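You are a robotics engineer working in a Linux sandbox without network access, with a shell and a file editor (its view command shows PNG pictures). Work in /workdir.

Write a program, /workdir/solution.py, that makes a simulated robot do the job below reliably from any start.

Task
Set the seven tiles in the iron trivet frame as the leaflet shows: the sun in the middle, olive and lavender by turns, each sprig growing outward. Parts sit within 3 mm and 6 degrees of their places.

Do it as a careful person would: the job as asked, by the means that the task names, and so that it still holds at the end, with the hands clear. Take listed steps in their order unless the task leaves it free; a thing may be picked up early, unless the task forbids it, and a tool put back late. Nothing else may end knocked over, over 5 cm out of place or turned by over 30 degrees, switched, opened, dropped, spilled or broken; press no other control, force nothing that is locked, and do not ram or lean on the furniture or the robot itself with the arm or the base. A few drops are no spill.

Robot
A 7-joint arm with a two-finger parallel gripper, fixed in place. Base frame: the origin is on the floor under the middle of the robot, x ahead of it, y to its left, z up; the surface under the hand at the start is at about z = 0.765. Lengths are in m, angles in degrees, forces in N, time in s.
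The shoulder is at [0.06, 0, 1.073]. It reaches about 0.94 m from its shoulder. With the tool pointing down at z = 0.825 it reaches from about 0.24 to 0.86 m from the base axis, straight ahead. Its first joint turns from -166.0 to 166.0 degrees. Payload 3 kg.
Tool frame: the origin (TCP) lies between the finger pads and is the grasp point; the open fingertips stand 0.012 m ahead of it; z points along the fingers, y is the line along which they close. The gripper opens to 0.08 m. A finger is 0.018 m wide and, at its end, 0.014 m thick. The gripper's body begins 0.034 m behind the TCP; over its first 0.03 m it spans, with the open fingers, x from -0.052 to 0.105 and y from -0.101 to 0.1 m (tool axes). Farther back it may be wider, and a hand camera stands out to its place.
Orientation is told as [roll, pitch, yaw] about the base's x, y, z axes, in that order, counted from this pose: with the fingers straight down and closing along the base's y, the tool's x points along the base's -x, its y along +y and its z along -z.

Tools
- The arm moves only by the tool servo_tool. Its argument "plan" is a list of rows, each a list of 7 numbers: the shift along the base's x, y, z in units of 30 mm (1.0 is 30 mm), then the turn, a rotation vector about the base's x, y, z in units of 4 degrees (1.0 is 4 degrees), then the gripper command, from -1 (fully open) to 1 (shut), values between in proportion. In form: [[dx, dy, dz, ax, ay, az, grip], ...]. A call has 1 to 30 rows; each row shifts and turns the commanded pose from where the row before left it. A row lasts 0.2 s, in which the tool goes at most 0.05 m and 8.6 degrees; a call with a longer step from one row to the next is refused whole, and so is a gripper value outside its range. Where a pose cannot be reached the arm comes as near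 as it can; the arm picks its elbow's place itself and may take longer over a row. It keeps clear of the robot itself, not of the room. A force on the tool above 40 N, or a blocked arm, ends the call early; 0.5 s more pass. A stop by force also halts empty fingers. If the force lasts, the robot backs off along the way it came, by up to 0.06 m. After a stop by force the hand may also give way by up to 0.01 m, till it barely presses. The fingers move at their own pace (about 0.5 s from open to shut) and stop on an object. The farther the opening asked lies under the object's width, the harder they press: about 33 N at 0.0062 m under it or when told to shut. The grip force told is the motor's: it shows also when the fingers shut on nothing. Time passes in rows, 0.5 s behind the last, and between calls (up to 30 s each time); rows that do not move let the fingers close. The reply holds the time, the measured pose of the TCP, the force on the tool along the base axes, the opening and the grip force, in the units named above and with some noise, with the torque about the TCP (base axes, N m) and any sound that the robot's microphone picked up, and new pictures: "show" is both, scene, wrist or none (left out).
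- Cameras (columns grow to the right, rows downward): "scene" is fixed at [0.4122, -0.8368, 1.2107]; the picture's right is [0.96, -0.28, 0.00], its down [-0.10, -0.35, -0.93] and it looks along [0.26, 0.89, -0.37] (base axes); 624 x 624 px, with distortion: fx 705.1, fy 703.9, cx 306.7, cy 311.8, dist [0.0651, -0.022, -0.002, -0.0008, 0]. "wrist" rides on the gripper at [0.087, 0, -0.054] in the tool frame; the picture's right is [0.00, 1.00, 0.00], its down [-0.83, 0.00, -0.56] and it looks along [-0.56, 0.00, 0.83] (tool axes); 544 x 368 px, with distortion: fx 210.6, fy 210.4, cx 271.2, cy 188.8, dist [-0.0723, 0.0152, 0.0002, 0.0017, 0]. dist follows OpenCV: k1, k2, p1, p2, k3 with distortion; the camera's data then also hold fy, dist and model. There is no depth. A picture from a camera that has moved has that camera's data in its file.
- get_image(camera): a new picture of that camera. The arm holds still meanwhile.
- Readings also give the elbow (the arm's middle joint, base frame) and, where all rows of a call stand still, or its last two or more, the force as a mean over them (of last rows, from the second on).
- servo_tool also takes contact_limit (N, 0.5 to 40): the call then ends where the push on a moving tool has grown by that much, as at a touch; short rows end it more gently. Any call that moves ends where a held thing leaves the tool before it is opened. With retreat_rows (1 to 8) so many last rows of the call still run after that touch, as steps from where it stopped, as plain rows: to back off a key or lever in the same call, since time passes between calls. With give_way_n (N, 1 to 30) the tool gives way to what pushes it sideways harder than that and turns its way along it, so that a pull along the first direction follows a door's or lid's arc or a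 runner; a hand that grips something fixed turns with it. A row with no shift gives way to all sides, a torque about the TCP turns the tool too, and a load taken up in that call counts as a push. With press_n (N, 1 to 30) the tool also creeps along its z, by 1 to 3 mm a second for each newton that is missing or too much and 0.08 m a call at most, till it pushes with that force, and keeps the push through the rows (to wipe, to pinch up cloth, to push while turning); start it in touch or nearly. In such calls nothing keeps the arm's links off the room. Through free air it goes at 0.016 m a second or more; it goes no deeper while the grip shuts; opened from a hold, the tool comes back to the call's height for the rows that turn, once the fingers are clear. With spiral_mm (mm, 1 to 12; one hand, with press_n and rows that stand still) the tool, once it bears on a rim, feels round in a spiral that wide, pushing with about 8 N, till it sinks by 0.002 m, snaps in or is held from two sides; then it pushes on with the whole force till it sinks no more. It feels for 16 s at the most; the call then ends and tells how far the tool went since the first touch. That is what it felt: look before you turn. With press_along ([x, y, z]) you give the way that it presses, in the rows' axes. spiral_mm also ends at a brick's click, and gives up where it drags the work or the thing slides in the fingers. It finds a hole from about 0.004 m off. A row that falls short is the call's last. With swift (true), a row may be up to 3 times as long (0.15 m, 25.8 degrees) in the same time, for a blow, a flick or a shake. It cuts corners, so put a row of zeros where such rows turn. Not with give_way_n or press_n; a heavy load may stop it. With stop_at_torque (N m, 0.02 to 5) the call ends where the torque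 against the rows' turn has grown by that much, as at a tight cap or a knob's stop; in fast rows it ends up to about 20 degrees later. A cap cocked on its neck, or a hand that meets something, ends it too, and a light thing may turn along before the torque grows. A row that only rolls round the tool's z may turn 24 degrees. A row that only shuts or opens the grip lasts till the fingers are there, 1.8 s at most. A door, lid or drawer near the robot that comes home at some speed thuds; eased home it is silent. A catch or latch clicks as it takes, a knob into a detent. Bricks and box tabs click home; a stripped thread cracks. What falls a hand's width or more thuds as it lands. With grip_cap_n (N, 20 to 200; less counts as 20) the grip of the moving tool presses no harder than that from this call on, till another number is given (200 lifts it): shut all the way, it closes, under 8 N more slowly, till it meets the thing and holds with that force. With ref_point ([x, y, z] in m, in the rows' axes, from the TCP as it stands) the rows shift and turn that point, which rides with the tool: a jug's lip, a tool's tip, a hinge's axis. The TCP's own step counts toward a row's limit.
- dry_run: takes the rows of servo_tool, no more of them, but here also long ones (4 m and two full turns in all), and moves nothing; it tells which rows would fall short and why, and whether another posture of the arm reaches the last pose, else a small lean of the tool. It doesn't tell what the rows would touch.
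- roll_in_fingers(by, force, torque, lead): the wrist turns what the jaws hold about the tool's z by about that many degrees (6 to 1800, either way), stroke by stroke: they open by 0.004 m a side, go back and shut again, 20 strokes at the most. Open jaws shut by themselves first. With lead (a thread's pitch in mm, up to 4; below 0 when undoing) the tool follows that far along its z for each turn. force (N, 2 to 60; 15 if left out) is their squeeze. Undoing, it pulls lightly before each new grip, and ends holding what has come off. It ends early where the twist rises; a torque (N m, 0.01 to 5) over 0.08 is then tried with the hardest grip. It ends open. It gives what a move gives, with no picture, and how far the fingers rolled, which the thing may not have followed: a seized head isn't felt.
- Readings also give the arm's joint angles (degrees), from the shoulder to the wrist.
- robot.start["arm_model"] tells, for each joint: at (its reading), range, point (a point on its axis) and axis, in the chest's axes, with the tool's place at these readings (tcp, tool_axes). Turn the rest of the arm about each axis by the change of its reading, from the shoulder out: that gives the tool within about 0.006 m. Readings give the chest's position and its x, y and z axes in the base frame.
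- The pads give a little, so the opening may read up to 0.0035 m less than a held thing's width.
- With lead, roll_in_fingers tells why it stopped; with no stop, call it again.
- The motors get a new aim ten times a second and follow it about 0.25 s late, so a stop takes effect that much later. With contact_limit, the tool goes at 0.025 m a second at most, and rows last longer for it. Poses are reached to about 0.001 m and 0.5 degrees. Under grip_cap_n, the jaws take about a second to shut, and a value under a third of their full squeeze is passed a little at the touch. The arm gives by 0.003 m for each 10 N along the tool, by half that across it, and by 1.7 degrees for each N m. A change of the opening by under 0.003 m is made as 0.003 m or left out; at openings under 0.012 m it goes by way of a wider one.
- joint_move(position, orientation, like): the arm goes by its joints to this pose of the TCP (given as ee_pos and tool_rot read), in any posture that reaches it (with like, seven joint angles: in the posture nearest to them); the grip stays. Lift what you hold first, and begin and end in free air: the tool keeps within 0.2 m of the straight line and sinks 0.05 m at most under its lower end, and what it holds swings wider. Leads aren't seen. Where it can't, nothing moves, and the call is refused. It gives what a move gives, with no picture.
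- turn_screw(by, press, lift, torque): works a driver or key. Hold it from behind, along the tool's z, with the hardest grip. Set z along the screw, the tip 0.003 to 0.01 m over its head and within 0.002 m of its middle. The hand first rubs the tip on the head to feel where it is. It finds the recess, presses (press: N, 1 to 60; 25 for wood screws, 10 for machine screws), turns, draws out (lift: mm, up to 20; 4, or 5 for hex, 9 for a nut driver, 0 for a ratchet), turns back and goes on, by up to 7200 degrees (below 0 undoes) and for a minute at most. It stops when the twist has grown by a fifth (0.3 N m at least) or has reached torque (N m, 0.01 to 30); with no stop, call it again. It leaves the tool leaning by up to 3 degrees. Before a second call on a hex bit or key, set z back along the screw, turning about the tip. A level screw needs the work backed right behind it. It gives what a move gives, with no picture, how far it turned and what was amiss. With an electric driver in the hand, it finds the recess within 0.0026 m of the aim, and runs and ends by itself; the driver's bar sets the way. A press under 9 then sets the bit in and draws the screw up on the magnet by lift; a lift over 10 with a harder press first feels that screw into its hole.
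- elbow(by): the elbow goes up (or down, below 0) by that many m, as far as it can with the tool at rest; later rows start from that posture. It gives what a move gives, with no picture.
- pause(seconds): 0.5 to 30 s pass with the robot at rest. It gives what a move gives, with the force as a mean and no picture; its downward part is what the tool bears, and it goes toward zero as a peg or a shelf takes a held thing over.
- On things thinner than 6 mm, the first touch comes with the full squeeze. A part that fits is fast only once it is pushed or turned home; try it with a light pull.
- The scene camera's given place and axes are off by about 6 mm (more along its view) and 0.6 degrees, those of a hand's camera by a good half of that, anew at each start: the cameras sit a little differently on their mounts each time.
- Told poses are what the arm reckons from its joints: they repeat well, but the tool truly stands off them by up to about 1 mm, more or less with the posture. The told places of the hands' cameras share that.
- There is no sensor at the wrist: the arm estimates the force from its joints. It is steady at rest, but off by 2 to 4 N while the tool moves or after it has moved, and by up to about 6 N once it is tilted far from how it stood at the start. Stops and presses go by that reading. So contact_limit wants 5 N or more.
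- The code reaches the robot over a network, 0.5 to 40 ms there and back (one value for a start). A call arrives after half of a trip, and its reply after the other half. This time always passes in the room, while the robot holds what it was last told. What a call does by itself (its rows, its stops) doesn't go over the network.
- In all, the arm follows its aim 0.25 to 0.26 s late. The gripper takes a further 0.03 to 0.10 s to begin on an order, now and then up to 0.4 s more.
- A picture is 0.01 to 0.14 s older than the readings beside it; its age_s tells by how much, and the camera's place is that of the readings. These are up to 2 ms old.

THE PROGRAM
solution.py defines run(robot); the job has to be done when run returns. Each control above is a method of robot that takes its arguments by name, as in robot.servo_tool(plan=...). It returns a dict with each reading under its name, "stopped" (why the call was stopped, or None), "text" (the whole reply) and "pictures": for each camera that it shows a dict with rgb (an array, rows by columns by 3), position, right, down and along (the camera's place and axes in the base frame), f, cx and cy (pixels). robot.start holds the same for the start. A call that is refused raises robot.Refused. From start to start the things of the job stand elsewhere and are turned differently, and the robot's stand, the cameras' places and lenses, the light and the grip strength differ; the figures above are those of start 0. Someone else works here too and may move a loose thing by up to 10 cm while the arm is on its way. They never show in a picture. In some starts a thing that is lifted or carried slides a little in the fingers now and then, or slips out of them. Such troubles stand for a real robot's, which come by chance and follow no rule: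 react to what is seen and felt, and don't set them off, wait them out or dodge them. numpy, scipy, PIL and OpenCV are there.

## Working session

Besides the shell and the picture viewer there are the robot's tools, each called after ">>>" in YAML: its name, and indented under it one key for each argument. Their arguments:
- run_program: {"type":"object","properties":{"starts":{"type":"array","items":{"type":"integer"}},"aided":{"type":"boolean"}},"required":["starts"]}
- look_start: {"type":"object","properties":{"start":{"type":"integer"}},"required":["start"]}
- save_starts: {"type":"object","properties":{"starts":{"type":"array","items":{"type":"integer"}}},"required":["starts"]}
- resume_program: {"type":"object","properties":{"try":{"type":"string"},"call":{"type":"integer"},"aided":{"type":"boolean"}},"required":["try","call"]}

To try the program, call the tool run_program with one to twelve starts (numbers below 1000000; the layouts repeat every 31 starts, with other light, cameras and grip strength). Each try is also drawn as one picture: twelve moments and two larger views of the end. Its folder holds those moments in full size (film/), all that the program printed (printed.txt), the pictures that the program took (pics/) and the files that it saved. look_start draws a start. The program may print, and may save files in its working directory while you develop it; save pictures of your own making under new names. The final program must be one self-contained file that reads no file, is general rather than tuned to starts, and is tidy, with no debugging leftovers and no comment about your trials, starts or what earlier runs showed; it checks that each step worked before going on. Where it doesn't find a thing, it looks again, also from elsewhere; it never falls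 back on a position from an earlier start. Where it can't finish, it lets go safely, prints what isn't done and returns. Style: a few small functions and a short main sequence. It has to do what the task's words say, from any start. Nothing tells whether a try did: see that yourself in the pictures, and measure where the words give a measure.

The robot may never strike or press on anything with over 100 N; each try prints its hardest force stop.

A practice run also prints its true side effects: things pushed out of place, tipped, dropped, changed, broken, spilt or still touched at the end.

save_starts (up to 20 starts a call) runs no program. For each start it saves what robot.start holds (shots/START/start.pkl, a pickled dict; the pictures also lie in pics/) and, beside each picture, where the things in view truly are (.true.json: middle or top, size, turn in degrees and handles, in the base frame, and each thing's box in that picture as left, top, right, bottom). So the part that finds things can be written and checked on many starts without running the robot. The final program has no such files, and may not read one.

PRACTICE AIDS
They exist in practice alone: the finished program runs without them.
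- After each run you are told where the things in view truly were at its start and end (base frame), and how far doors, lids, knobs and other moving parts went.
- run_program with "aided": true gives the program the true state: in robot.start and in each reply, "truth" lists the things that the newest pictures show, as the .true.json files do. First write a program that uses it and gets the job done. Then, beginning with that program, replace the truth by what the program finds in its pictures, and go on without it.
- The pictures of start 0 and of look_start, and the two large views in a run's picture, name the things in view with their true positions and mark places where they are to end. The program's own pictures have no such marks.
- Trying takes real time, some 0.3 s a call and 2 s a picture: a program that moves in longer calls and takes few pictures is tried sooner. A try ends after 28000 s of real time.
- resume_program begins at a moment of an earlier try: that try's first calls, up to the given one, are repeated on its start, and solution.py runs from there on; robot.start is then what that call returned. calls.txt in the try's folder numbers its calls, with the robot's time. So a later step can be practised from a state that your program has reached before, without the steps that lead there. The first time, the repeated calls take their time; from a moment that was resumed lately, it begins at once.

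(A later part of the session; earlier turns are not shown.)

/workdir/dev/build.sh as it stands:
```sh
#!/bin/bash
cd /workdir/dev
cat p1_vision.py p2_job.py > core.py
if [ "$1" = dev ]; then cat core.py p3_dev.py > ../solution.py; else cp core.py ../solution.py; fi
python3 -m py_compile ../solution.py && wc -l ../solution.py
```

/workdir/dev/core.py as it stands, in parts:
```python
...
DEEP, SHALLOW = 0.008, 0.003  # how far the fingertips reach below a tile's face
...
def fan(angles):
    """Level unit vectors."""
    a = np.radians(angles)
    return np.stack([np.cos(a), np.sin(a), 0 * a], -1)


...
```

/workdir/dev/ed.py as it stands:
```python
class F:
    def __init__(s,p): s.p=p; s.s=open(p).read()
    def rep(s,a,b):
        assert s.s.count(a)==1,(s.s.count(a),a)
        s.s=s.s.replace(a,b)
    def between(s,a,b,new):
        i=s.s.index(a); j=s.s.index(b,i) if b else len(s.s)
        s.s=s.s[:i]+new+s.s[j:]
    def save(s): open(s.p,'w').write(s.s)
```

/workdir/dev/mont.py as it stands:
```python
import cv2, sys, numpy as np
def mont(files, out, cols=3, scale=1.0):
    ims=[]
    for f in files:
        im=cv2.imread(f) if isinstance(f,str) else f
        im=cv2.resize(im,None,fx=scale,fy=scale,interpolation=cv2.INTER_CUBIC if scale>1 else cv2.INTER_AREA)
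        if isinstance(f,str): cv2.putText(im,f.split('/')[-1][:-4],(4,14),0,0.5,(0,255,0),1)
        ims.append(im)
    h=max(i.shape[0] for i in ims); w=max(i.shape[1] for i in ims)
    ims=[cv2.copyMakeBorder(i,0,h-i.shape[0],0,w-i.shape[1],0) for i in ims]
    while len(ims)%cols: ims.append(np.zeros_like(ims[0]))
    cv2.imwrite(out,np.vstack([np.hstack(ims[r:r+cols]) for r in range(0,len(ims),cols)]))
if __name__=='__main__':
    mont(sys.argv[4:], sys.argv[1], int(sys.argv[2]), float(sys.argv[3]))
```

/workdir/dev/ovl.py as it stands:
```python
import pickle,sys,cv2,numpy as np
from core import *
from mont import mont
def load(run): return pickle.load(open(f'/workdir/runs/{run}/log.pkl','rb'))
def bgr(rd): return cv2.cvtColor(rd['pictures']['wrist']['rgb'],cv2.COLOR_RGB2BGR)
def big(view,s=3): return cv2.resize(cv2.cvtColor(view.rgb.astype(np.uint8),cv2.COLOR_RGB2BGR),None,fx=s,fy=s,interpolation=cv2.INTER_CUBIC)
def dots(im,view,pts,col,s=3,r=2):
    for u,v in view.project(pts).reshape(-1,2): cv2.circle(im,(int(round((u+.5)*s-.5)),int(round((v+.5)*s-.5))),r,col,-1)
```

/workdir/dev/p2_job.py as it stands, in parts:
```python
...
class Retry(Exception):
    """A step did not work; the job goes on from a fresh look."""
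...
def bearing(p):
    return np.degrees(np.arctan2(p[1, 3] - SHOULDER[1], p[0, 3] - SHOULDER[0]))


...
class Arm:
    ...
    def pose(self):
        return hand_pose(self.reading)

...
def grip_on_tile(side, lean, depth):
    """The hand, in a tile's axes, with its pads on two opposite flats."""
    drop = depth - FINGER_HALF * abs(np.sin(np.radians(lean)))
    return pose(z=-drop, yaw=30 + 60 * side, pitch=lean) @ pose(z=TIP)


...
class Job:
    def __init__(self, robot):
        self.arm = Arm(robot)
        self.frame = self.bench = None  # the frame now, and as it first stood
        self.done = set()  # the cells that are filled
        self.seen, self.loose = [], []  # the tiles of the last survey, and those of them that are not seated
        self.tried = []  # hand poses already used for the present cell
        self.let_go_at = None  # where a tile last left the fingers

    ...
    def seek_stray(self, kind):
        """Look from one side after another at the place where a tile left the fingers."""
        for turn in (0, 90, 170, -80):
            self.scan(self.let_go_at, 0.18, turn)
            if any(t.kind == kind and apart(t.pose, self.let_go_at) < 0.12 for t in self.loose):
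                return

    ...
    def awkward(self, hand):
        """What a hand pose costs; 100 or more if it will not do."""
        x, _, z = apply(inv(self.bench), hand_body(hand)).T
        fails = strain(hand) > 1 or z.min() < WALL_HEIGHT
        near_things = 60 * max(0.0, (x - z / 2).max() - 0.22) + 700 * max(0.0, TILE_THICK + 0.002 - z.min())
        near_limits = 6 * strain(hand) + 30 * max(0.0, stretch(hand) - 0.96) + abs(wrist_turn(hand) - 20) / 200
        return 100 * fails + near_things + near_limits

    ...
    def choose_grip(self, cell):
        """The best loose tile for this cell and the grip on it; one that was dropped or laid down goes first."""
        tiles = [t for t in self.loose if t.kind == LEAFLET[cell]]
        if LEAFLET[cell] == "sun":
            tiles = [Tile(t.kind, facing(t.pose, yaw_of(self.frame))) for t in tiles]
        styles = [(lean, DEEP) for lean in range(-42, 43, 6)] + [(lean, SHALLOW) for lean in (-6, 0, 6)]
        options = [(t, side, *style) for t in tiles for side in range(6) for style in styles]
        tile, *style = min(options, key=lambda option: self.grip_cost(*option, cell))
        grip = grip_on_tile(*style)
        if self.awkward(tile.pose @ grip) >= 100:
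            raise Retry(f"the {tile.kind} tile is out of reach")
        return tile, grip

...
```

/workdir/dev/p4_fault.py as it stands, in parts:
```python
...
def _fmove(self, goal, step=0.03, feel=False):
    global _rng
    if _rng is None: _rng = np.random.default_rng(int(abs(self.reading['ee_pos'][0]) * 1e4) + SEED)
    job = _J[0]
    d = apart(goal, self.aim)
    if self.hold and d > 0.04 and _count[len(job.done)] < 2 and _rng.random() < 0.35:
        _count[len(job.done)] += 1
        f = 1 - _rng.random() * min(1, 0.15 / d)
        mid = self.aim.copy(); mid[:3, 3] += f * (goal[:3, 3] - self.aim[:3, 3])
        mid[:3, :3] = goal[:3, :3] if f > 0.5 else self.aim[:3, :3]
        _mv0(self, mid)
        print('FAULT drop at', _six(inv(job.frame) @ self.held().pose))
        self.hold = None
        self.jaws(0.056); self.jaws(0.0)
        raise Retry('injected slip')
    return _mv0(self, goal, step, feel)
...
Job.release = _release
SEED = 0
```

```bash
cd /workdir/dev && python3 - <<'E'
from ed import F
f=F('p2_job.py')
f.s=f.s.replace('let_go_at','stray')
f.rep('self.stray = None  # where a tile last left the fingers','self.stray = None  # where to look first: a tile left the fingers there, or wants a closer look')
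f.rep('"""Look from one side after another at the place where a tile left the fingers."""','"""Look at the stray tile\'s place from one side after another."""')
f.rep('''            raise Retry(f"the {tile.kind} tile is out of reach")''','''            self.stray = tile.pose
            raise Retry(f"the {tile.kind} tile is out of reach")''')
f.save()
E
./build.sh; awk 'length>120' core.py; cat > t22.py <<'E'
from core import *
import glob,json
class R: start=dict(ee_pos=[.3,0,1],tool_rot=[0,0,0])
job=Job(R)
def best(t):
    return min((job.awkward(t@grip_on_tile(s,l,DEEP))+abs(l)/10,s,l) for s in range(6) for l in range(-42,43,6))
job.bench=pose(.62,0,.777)
for z in (0.789,0.781):
    print(z,[(r,sum(best(pose(.06+r,0,z,y))[0]<100 for y in range(0,60,5))) for r in (0.85,0.865,0.875,0.885,0.895,0.905,0.915)])
out=[]
for d in glob.glob('/workdir/shots/*'):
    T=[t for f in glob.glob(d+'/pics/*.true.json') for t in (lambda j: j if isinstance(j,list) else j['things'])(json.load(open(f)))]
    fr=[t for t in T if 'frame' in t['name']][0]; job.bench=pose(*fr['centre'][:2],.777,fr['yaw']+90)
    t=max((t for t in T if t['name'].endswith(' tile')),key=lambda t:np.hypot(t['centre'][0]-.06,t['centre'][1]))
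    p=pose(*t['centre'][:2],.789,t['yaw']+90)
    m=next(m for m in range(0,200,2) if best(pose(*m*1e-3*fan(bearing(p)))@p)[0]>=100)
    out.append((m,d.split('/')[-1],round(np.hypot(t['centre'][0]-.06,t['centre'][1]),3),np.round(best(p),1).tolist()))
for o in sorted(out)[:6]: print(o)
E
python3 t22.py
```

```text
854 ../solution.py
0.789 [(0.85, np.int64(12)), (0.865, np.int64(12)), (0.875, np.int64(12)), (0.885, np.int64(12)), (0.895, np.int64(10)), (0.905, np.int64(0)), (0.915, np.int64(0))]
0.781 [(0.85, np.int64(12)), (0.865, np.int64(12)), (0.875, np.int64(12)), (0.885, np.int64(10)), (0.895, np.int64(3)), (0.905, np.int64(0)), (0.915, np.int64(0))]
(36, '23', np.float64(0.865), [6.2, 0.0, 36.0])
(48, '21', np.float64(0.857), [3.6, 3.0, 24.0])
(64, '8', np.float64(0.827), [1.8, 2.0, -18.0])
(66, '10', np.float64(0.832), [2.3, 1.0, -18.0])
(82, '15', np.float64(0.811), [1.2, 2.0, -12.0])
(82, '17', np.float64(0.811), [1.2, 2.0, -12.0])
```

```bash
cd /workdir/dev && ./build.sh dev
```

```text
906 ../solution.py
```

>>> run_program:
  starts: [3123,54,52]
  aided: true

```text
start 3123: the program ran to its end; ended at 457 s after 227 calls; force stops 0; side effects: none; picture: runs/022_start3123/film.png
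truly, at the start (base frame, m): iron trivet frame middle [0.433, 0.515, 0.773], turned -46.0 degrees; sun tile middle [0.563, 0.407, 0.781], turned -36.0 degrees; olive tile middle [0.236, 0.682, 0.781], turned -54.0 degrees; lavender tile middle [0.549, 0.32, 0.781], turned -116.0 degrees; olive tile middle [0.652, 0.415, 0.781], turned 69.0 degrees; lavender tile middle [0.318, 0.756, 0.781], turned -97.0 degrees; olive tile middle [0.689, 0.488, 0.781], turned 127.0 degrees; lavender tile middle [0.412, 0.79, 0.781], turned 87.0 degrees; painted tile tray middle [0.607, 0.411, 0.771], turned -46.0 degrees; painted tile tray middle [0.332, 0.735, 0.771], turned -57.0 degrees
truly, at the end (base frame, m): iron trivet frame middle [0.433, 0.515, 0.773], turned -46.0 degrees; sun tile middle [0.432, 0.515, 0.785], turned -46.0 degrees; olive tile middle [0.472, 0.553, 0.785], turned -47.0 degrees; lavender tile middle [0.419, 0.567, 0.785], turned 13.0 degrees; olive tile middle [0.38, 0.53, 0.785], turned 73.0 degrees; lavender tile middle [0.393, 0.478, 0.785], turned 134.0 degrees; olive tile middle [0.446, 0.462, 0.785], turned -167.0 degrees; lavender tile middle [0.486, 0.5, 0.785], turned -106.0 degrees; painted tile tray middle [0.607, 0.411, 0.771], turned -46.0 degrees; painted tile tray middle [0.332, 0.735, 0.771], turned -57.0 degrees; trivet leaflet middle [0.737, 0.792, 0.898], turned -46.0 degrees
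 -0.3 tilt 0
SITS 3 True 0.99 [-0.   0.4 -0.4 -0.2  0.3 -0.5] truth oli d=[1.3 1.2 1.1] dyaw -0.2 tilt 0
SITS 4 True 0.97 [ 0.  -0.4 -0.1 -0.1 -1.2  0. ] truth lav d=[0.7 0.9 1.4] dyaw -0.6 tilt 0
SITS 5 True 0.99 [ 0.3  0.5 -0.6  0.6  0.3 -0.2] truth oli d=[0.9 0.8 0.9] dyaw 0.1 tilt 0
SITS 6 True 0.97 [ 0.4  0.1 -0.1  0.2  0.6  0. ] truth lav d=[0.4 0.4 1.4] dyaw -0.6 tilt 0
   456.7 move [458.9 550.8 948.3] wt 0 err [-0.2 -0.3 -0.2]  False gap 0.08 [0.5, 0.9, -0.8]  
all seven tiles are set

start 54: the program ran to its end; ended at 431 s after 219 calls; force stops 0; side effects: none; picture: runs/022_start54/film.png
truly, at the start (base frame, m): iron trivet frame middle [0.433, 0.515, 0.773], turned -46.0 degrees; sun tile middle [0.563, 0.407, 0.781], turned -36.0 degrees; olive tile middle [0.236, 0.682, 0.781], turned -54.0 degrees; lavender tile middle [0.549, 0.32, 0.781], turned -116.0 degrees; olive tile middle [0.652, 0.415, 0.781], turned 69.0 degrees; lavender tile middle [0.318, 0.756, 0.781], turned -97.0 degrees; olive tile middle [0.689, 0.488, 0.781], turned 127.0 degrees; lavender tile middle [0.412, 0.79, 0.781], turned 87.0 degrees
truly, at the end (base frame, m): iron trivet frame middle [0.433, 0.515, 0.773], turned -46.0 degrees; sun tile middle [0.433, 0.515, 0.785], turned -46.0 degrees; olive tile middle [0.472, 0.553, 0.785], turned -46.0 degrees; lavender tile middle [0.42, 0.568, 0.785], turned 13.0 degrees; olive tile middle [0.381, 0.531, 0.785], turned 74.0 degrees; lavender tile middle [0.393, 0.477, 0.785], turned 134.0 degrees; olive tile middle [0.445, 0.462, 0.785], turned -166.0 degrees; lavender tile middle [0.485, 0.499, 0.785], turned -106.0 degrees; painted tile tray middle [0.607, 0.411, 0.771], turned -46.0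 degrees; painted tile tray middle [0.332, 0.735, 0.771], turned -57.0 degrees; trivet leaflet middle [0.737, 0.792, 0.898], turned -46.0 degrees
ITS 3 True 0.99 [-0.4 -0.9 -0.4 -0.2  0.2 -0.2] truth oli d=[ 0.2 -0.6  0.1] dyaw -0.1 tilt 0
SITS 4 True 0.97 [-0.2 -0.  -0.1 -0.1 -1.5 -0.2] truth lav d=[ 1.  -0.1  0.4] dyaw -0.1 tilt 0
SITS 5 True 0.99 [-0.5 -0.2 -0.7  0.6  0.3 -0.1] truth oli d=[ 1.   0.3 -0.2] dyaw -0.0 tilt 0
SITS 6 True 0.98 [ 0.8 -0.7 -0.1  0.4  0.7  0.5] truth lav d=[ 1.  -0.1  0.4] dyaw 0.6 tilt 0
   431.0 move [458.  549.5 947. ] wt 0 err [-0.6  0.4 -0.2]  False gap 0.0799 [1.3, 0.0, -1.5]  
all seven tiles are set

start 52: the program ran to its end; ended at 651 s after 284 calls; force stops 0; side effects: none; picture: runs/022_start52/film.png
truly, at the start (base frame, m): iron trivet frame middle [0.397, 0.55, 0.773], turned -46.0 degrees; sun tile middle [0.527, 0.442, 0.781], turned -36.0 degrees; olive tile middle [0.246, 0.649, 0.781], turned 4.0 degrees; lavender tile middle [0.513, 0.356, 0.781], turned -116.0 degrees; olive tile middle [0.589, 0.403, 0.781], turned 40.0 degrees; lavender tile middle [0.283, 0.747, 0.781], turned -86.0 degrees; olive tile middle [0.645, 0.513, 0.781], turned -99.0 degrees; lavender tile middle [0.381, 0.796, 0.781], turned -54.0 degrees; painted tile tray middle [0.3, 0.729, 0.771], turned -46.0 degrees; painted tile tray middle [0.572, 0.446, 0.771], turned -46.0 degrees
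truly, at the end (base frame, m): iron trivet frame middle [0.397, 0.55, 0.773], turned -46.0 degrees; sun tile middle [0.397, 0.55, 0.785], turned -47.0 degrees; olive tile middle [0.437, 0.588, 0.785], turned -46.0 degrees; lavender tile middle [0.358, 0.513, 0.785], turned 134.0 degrees; olive tile middle [0.345, 0.565, 0.785], turned 73.0 degrees; lavender tile middle [0.384, 0.603, 0.785], turned 13.0 degrees; olive tile middle [0.411, 0.497, 0.785], turned -166.0 degrees; lavender tile middle [0.449, 0.535, 0.785], turned -107.0 degrees; painted tile tray middle [0.3, 0.729, 0.771], turned -46.0 degrees; painted tile tray middle [0.572, 0.446, 0.771], turned -46.0 degrees; trivet leaflet middle [0.625, 0.826, 0.898], turned -44.0 degrees
0
SITS 3 True 0.99 [ 0.6  0.1 -0.6 -0.1  0.1 -0.4] truth oli d=[-1.   0.2 -0.7] dyaw 0.6 tilt 0
SITS 4 True 0.97 [-0.4 -0.4 -0.3 -0.3 -1.1 -0.1] truth lav d=[-0.4 -0.2 -0.4] dyaw -0.1 tilt 0
SITS 5 True 0.99 [-0.1  0.3 -0.9  0.4  0.2 -0. ] truth oli d=[-0.8  0.3 -1. ] dyaw -0.1 tilt 0
SITS 6 True 0.98 [-0.8  0.1 -0.5  0.2  0.8 -0.9] truth lav d=[-0.4  0.2 -0.6] dyaw 0.1 tilt 0
   650.5 move [418.3 586.4 947.1] wt 0 err [-0.1 -0.3  0.7]  False gap 0.08 [-0.6, 0.4, 1.2]  
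all seven tiles are set
```

```bash
cd /workdir && grep -H setback runs/022*/printed.txt; for s in 3123 54; do grep -v '^$' runs/022_start$s/printed.txt | awk '/GRIP 6/{p=1} p' | grep -E 'GRIP|MEAS|HOLD|setback| move' | sed 's/np.float64//g; s/array//g' | cut -c1-130 | head -n 16; echo; done
```

```text
runs/022_start3123/printed.txt:setback: the olive tile is not where it was seen
runs/022_start3123/printed.txt:setback: the tile needs another grip
runs/022_start52/printed.txt:setback: the tile slipped from the fingers
runs/022_start52/printed.txt:setback: the tile slipped from the fingers
runs/022_start52/printed.txt:setback: the tile needs another grip
runs/022_start52/printed.txt:setback: the lavender tile is not where it was seen
runs/022_start52/printed.txt:setback: the lavender tile is not where it was seen
runs/022_start54/printed.txt:setback: the tile needs another grip
GRIP 6 [414.9 794.1 787.3  -1.1  -0.6 177.2] [ 6.1  3.5  7.  -0.  36.  30. ]
   354.3 move [408.7 790.7 849.3] wt 140 err [ 1.   0.3 -0.7]  False gap 0.08 [-2.7, 0.4, 0.6]  
MEAS 0.97 [412.8 791.2 791.3   0.    0.  176.7] truth lav d=[0.8 1.2 2.3] dyaw -0.3 tilt 0
   357.3 move [406.5 788.  818.3] wt 140 err [ 0.4 -0.  -0.3]  False gap 0.064 [-1.0, 0.7, -0.6]  
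   359.1 move [406.5 788.  798.3] wt 140 err [-0.4  0.1 -0.5] feel False gap 0.064 [-1.0, 0.0, 0.2]  
MEAS 0.96 [413.1 791.1 791.    0.    0.  176.7] truth lav d=[1.1 1.1 2. ] dyaw -0.3 tilt 0
   361.0 move [406.8 788.  798. ] wt 140 err [ 0.2 -0.6 -0.2]  False gap 0.064 [-0.9, 0.1, -0.7]  
   363.8 move [407.  787.4 833.5] wt 141 err [-0.2  0.3 -0.6]  False gap 0.049 [-0.5, -0.3, -2.6]  
setback: the tile needs another grip
   364.7 move [406.8 787.7 844.9] wt 141 err [ 0.  -0.1 -0.1]  False gap 0.049 [0.0, -0.1, -0.3]  
HOLD [ -1.9  -0.8  -9.4  19.8 -29.6 -35.5] 0.96 truth lav d=[0.6 1.6 2.3] dyaw -0.4 tilt 0
   369.4 move [279.1 374.8 833.1] wt 140 err [ 0.  -0.2 -0.3]  False gap 0.049 [-1.1, 1.3, -1.9]  
   372.2 move [279.1 374.8 794.1] wt 140 err [0.4 0.9 0.3] feel False gap 0.049 [-2.1, 0.6, -2.2]  
   375.2 move [279.1 374.8 785.1] wt 140 err [0.7 0.5 4.1] feel True gap 0.049 [-2.0, 0.7, 0.1] stopped in row 12: the force on th
   378.0 move [279.8 375.2 834.2] wt 141 err [-0.4  0.2  0. ]  False gap 0.056 [-2.2, -0.6, -0.6]  
   380.1 move [279.3 375.5 855. ] wt 140 err [ 0.1 -0.2  0.1]  False gap 0.08 [-2.4, -0.2, -2.4]  

GRIP 6 [411.5 794.9 785.3  -2.8   1.2 175.8] [ 5.2  3.   6.9 -0.  30.  30. ]
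   333.6 move [405.9 791.9 847. ] wt 138 err [0.7 0.3 0. ]  False gap 0.0799 [1.0, 0.0, -1.9]  
MEAS 0.98 [412.7 789.9 789.3   0.    0.  177.2] truth lav d=[ 0.7 -0.1  0.3] dyaw 0.2 tilt 0
   337.0 move [407.4 787.1 816.2] wt 141 err [-0.2  0.9  0.8]  False gap 0.064 [2.8, 0.1, -0.7]  
   339.0 move [407.4 787.1 796.2] wt 141 err [0.2 0.3 0.1] feel False gap 0.064 [2.2, 1.9, -1.0]  
MEAS 0.97 [412.6 789.9 789.7   0.    0.  177.2] truth lav d=[ 0.6 -0.1  0.7] dyaw 0.2 tilt 0
   340.8 move [407.2 787.2 796.5] wt 141 err [0.5 0.2 0.1]  False gap 0.064 [2.0, 1.0, -0.1]  
   343.6 move [407.6 787.3 832.4] wt 141 err [-0.5 -0.4 -0.2]  False gap 0.0494 [1.3, -0.9, -0.9]  
setback: the tile needs another grip
   344.5 move [407.1 786.9 844.2] wt 141 err [-0.2  0.4 -0.2]  False gap 0.0494 [1.0, 3.0, -1.1]  
HOLD [ -1.9   0.4  -8.4  16.5 -24.6 -33.4] 0.97 truth lav d=[1.3 0.6 0.7] dyaw 0.3 tilt 0
   349.1 move [274.2 375.7 831.9] wt 140 err [-0.9 -0.7  0. ]  False gap 0.0494 [1.7, -0.2, -1.1]  
   351.9 move [274.2 375.7 792.9] wt 140 err [0.  0.7 0.3] feel False gap 0.0494 [2.2, 0.0, -1.3]  
   355.1 move [274.2 375.7 783.9] wt 140 err [0.  0.3 4.7] feel True gap 0.0494 [0.5, -0.7, 0.8] stopped in row 14: the force on t
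   357.9 move [274.2 376.  833.6] wt 140 err [ 0.1 -0.1  0.4]  False gap 0.0564 [0.4, -0.2, -0.7]  
   360.0 move [274.3 375.9 855. ] wt 140 err [-0.1  0.4  0.1]  False gap 0.0799 [0.6, 0.4, -2.1]  
```

```bash
cd /workdir; grep -v '^$' runs/022_start52/printed.txt | sed 's/np.float64//g; s/array//g' | grep -B7 'not where it was seen' | grep -E 'GRIP|MEAS|setback|      lav' | cut -c1-150; cd dev; ./build.sh dev; cat p4_fault.py >> ../solution.py; sed -i 's/^SEED = 0/SEED = 5/' ../solution.py
```

```text
      lavender [249.2 407.1 782.9   1.2   3.7  33.8] 0.95 truth lav d=[-0.8 -0.9  1.9] dyaw 0.8 tilt 0 
      lavender [510.2 355.5 790.7   0.9   0.7 -25.6] 0.91 truth lav d=[-3.8 -0.5  1.7] dyaw 0.4 tilt 0 
GRIP 4 [249.2 407.1 782.9   1.2   3.7  33.8] [   0.    0.    4.    0.    0. -150.]
MEAS NOFIT RAISED
setback: the lavender tile is not where it was seen
      lavender [384.1 612.6 766.9 -13.5 -27.9 107.2] 0.92 truth lav d=[  0.1   9.6 -26.1] dyaw 4.2 tilt 0
GRIP 4 [384.1 612.6 766.9 -13.5 -27.9 107.2] [  2.2  -1.2   5.6   0.  -12.  150. ]
MEAS NOFIT RAISED
setback: the lavender tile is not where it was seen
906 ../solution.py
```

>>> run_program:
  starts: [23,16,29]
  aided: true

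```text
start 23: the program ran to its end; ended at 751 s after 372 calls; force stops 0; side effects: none; picture: runs/023_start23/film.png
truly, at the start (base frame, m): iron trivet frame middle [0.433, 0.515, 0.773], turned -46.0 degrees; sun tile middle [0.563, 0.407, 0.781], turned -36.0 degrees; olive tile middle [0.236, 0.682, 0.781], turned -54.0 degrees; lavender tile middle [0.549, 0.32, 0.781], turned -116.0 degrees; olive tile middle [0.652, 0.415, 0.781], turned 69.0 degrees; lavender tile middle [0.318, 0.757, 0.781], turned -97.0 degrees; olive tile middle [0.689, 0.488, 0.781], turned 127.0 degrees; lavender tile middle [0.412, 0.79, 0.781], turned 87.0 degrees; painted tile tray middle [0.607, 0.411, 0.771], turned -46.0 degrees; painted tile tray middle [0.332, 0.736, 0.771], turned -57.0 degrees
truly, at the end (base frame, m): iron trivet frame middle [0.433, 0.515, 0.773], turned -46.0 degrees; sun tile middle [0.432, 0.515, 0.785], turned -45.0 degrees; olive tile middle [0.472, 0.553, 0.785], turned -46.0 degrees; lavender tile middle [0.42, 0.568, 0.785], turned 13.0 degrees; olive tile middle [0.38, 0.53, 0.785], turned 74.0 degrees; lavender tile middle [0.394, 0.477, 0.785], turned 135.0 degrees; olive tile middle [0.445, 0.462, 0.785], turned -167.0 degrees; lavender tile middle [0.485, 0.5, 0.785], turned -107.0 degrees; painted tile tray middle [0.607, 0.411, 0.771], turned -46.0 degrees; painted tile tray middle [0.332, 0.736, 0.771], turned -57.0 degrees; trivet leaflet middle [0.737, 0.792, 0.898], turned -46.0 degrees
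 0
SITS 3 True 0.99 [-0.  -0.1 -0.7 -0.1  0.2 -0.3] truth oli d=[-0.7 -0.4 -0.2] dyaw -0.6 tilt 0
SITS 4 True 0.97 [-0.3  0.5 -0.2 -0.  -1.9  1.3] truth lav d=[-1.2 -0.5  0.3] dyaw 0.1 tilt 0
SITS 5 True 0.99 [ 0.2  0.1 -0.9  0.5  0.4 -0.3] truth oli d=[-0.2 -0.9 -0.4] dyaw 0.5 tilt 0
SITS 6 True 0.98 [ 0.6 -0.  -0.5  0.1  0.7 -0.5] truth lav d=[-0.5 -1.2  0. ] dyaw 0.2 tilt 0
   751.0 move [456.7 549.1 947.7] wt -0 err [0.  0.6 0.1]  False gap 0.0801 [0.9, -1.0, 0.1]  
all seven tiles are set

start 16: the program ran to its end; ended at 2272 s after 645 calls; force stops 0; side effects: none; picture: runs/023_start16/film.png
truly, at the start (base frame, m): iron trivet frame middle [0.479, -0.397, 0.773], turned -136.0 degrees; sun tile middle [0.371, -0.527, 0.781], turned -126.0 degrees; olive tile middle [0.612, -0.248, 0.781], turned 47.0 degrees; lavender tile middle [0.285, -0.514, 0.781], turned 154.0 degrees; olive tile middle [0.379, -0.617, 0.781], turned -21.0 degrees; lavender tile middle [0.7, -0.269, 0.781], turned -174.0 degrees; olive tile middle [0.466, -0.631, 0.781], turned -111.0 degrees; lavender tile middle [0.77, -0.357, 0.781], turned -34.0 degrees
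truly, at the end (base frame, m): iron trivet frame middle [0.479, -0.397, 0.773], turned -136.0 degrees; sun tile middle [0.48, -0.397, 0.785], turned -136.0 degrees; olive tile middle [0.494, -0.345, 0.785], turned -17.0 degrees; lavender tile middle [0.533, -0.385, 0.785], turned -77.0 degrees; olive tile middle [0.426, -0.411, 0.785], turned 104.0 degrees; lavender tile middle [0.442, -0.358, 0.785], turned 43.0 degrees; olive tile middle [0.518, -0.436, 0.785], turned -136.0 degrees; lavender tile middle [0.345, -0.322, 0.773], turned -17.0 degrees; painted tile tray middle [0.375, -0.572, 0.771], turned -136.0 degrees; painted tile tray middle [0.682, -0.287, 0.771], turned -134.0 degrees; trivet leaflet middle [0.7, -0.668, 0.898], turned -133.0 degrees
  
  2258.5 look #211
  2261.1 move [ 490.1 -407.5  917.2] wt 0 err [-0.1  0.1 -0.4]  False gap 0.0801 [-0.2, 0.4, -0.2]  
  2261.8 look #212
FOLLOW True [ 479.8 -395.2  777.2    0.     0.   -46.2]
SURVEY lavender RAISED [ 479.8 -395.2  777.2    0.     0.   -46.2]
setback: no loose lavender tile is to be seen
  2261.8 jaws 0.08 0.0801 0.1
  2271.8 move [ 489.9 -407.4  917. ] wt 0 err [ 0.2 -0.7  0. ]  False gap 0.0801 [0.4, 1.0, -0.1]  
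  2271.8 jaws 0.08 0.0801 0.1
not done: tile 7 (lavender)

start 29: the program ran to its end; ended at 518 s after 275 calls; force stops 1, the hardest at 40 N; side effects: none; picture: runs/023_start29/film.png
truly, at the start (base frame, m): iron trivet frame middle [0.62, -0.092, 0.773], turned -91.0 degrees; sun tile middle [0.636, -0.26, 0.781], turned -81.0 degrees; olive tile middle [0.58, 0.104, 0.781], turned 104.0 degrees; lavender tile middle [0.564, -0.312, 0.781], turned -161.0 degrees; olive tile middle [0.704, -0.318, 0.781], turned 24.0 degrees; lavender tile middle [0.688, 0.158, 0.781], turned -117.0 degrees; olive tile middle [0.776, -0.266, 0.781], turned -66.0 degrees; lavender tile middle [0.788, 0.162, 0.781], turned 87.0 degrees
truly, at the end (base frame, m): iron trivet frame middle [0.62, -0.092, 0.773], turned -91.0 degrees; sun tile middle [0.621, -0.092, 0.785], turned -91.0 degrees; olive tile middle [0.594, -0.044, 0.785], turned 29.0 degrees; lavender tile middle [0.648, -0.045, 0.785], turned -31.0 degrees; olive tile middle [0.592, -0.138, 0.785], turned 149.0 degrees; lavender tile middle [0.646, -0.14, 0.785], turned -151.0 degrees; olive tile middle [0.674, -0.093, 0.785], turned -92.0 degrees; lavender tile middle [0.565, -0.09, 0.785], turned 89.0 degrees; painted tile tray middle [0.67, -0.289, 0.771], turned -91.0 degrees; painted tile tray middle [0.693, 0.134, 0.771], turned -77.0 degrees; trivet leaflet middle [1.003, -0.123, 0.898], turned -93.0 degrees
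tilt 0
SITS 3 True 0.99 [-0.2 -0.8 -0.4 -0.4  0.2 -0.2] truth oli d=[-0.1  0.6 -0.2] dyaw -0.1 tilt 0
SITS 4 True 0.96 [-0.4 -0.6  0.1 -0.3 -2.3  0.6] truth lav d=[0.5 0.2 0.3] dyaw 0.7 tilt 0
SITS 5 True 0.99 [-0.8  1.  -0.5  0.5  0.3  0. ] truth oli d=[ 0.9  0.2 -0.3] dyaw 0.1 tilt 0
SITS 6 True 0.96 [ 0.4 -0.   0.   0.   0.5  0.3] truth lav d=[0.3 0.8 0.2] dyaw 0.4 tilt 0
   517.8 move [661.4 -98.5 947. ] wt -0 err [ 0.1 -0.2 -0.3]  False gap 0.08 [-1.0, -0.4, 3.1]  
all seven tiles are set
```

```bash
cd /workdir && cp dev/cand_018.py solution.py; grep -E 'FAULT|setback|set tile|while|not done' runs/023_start16/printed.txt | cut -c1-90 | sed 's/set tile \(.\) of 7.*/T\1/; s/setback: //; s/injected slip//; s/FAULT //' | uniq -c | tr '\n' ';' | sed 's/  */ /g; s/ 1 //g; s/;;/;/g'; echo; cd dev; cat > t23.py <<'E'
from ovl import *
A=load('023_start16')
first=None; ims=[]
for i,rd in enumerate(A):
    T=[t for t in rd['truth'] if t['name'].startswith('lav') and abs(t['centre'][0]-0.345)<0.01 and abs(t['centre'][1]+0.322)<0.01]
    if T and first is None: first=i; print(i,rd['time'],T)
mont([bgr(A[i]) for i in (first-1,first,first+1)],'/workdir/pics/lost16.png',3,0.8)
E
python3 t23.py; grep -B3 -A1 'passed its limit' ../runs/023_start29/printed.txt | cut -c1-150
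```

```text
the sun tile is not where it was seen;T1;drop at [ 149.8 -148.5 48.2 0.1 -0.2 24.9];T2;drop at [25.8 70.3 47.2 0. -0.1 60.1];drop at [27.4 74. 48.8 0.2 0.4 60. ];T3;misplace [-3.3 -3.8 10.5 0.1 0.1 -1.7];the tile is not down in its cell;T4;drop at [ -25.1 17.5 47.7 -0.1 -0.5 -179.9];misplace [ 2.7 0.3 10.2 -0. -0. 0.1];T5;drop at [ -27.7 -26.9 48.4 0.1 -0.1 -120. ];drop at [ -27.7 -35.9 48.3 -0.1 -0.2 -120.1];T6;the tile needs another grip;the tile slipped from the fingers; 8 no loose lavender tile is to be seen;not done: tile 7 (lavender);
98 748.2 [{'name': 'lavender tile', 'centre': [0.345, -0.322, 0.773], 'size': [0.058, 0.05, 0.016], 'yaw': -17.0, 'tilt': 180, 'foot_top_z': [0.765, 0.781]}]
     9.9 move [622.4 -88.9 809. ] wt 8 err [ 0.2 -0.3  0.3]  False gap 0.08 [-0.9, 1.2, 3.8]  
    11.1 jaws 0.0 0.0 19.5
    12.6 move [622.4 -88.9 796. ] wt 8 err [0.6 0.3 0.4] feel False gap 0.0 [-0.4, 1.4, 1.4]  
    16.6 move [622.4 -88.9 783. ] wt 8 err [0.7 0.6 6.2] feel True gap 0.0 [-2.2, -0.8, 1.2] stopped in row 18: the force on the tool passed its limit
    17.8 move [622.4 -88.9 827.2] wt 8 err [-0.2 -0.1  0. ]  False gap 0.0 [-1.6, -0.9, 1.8]  
```

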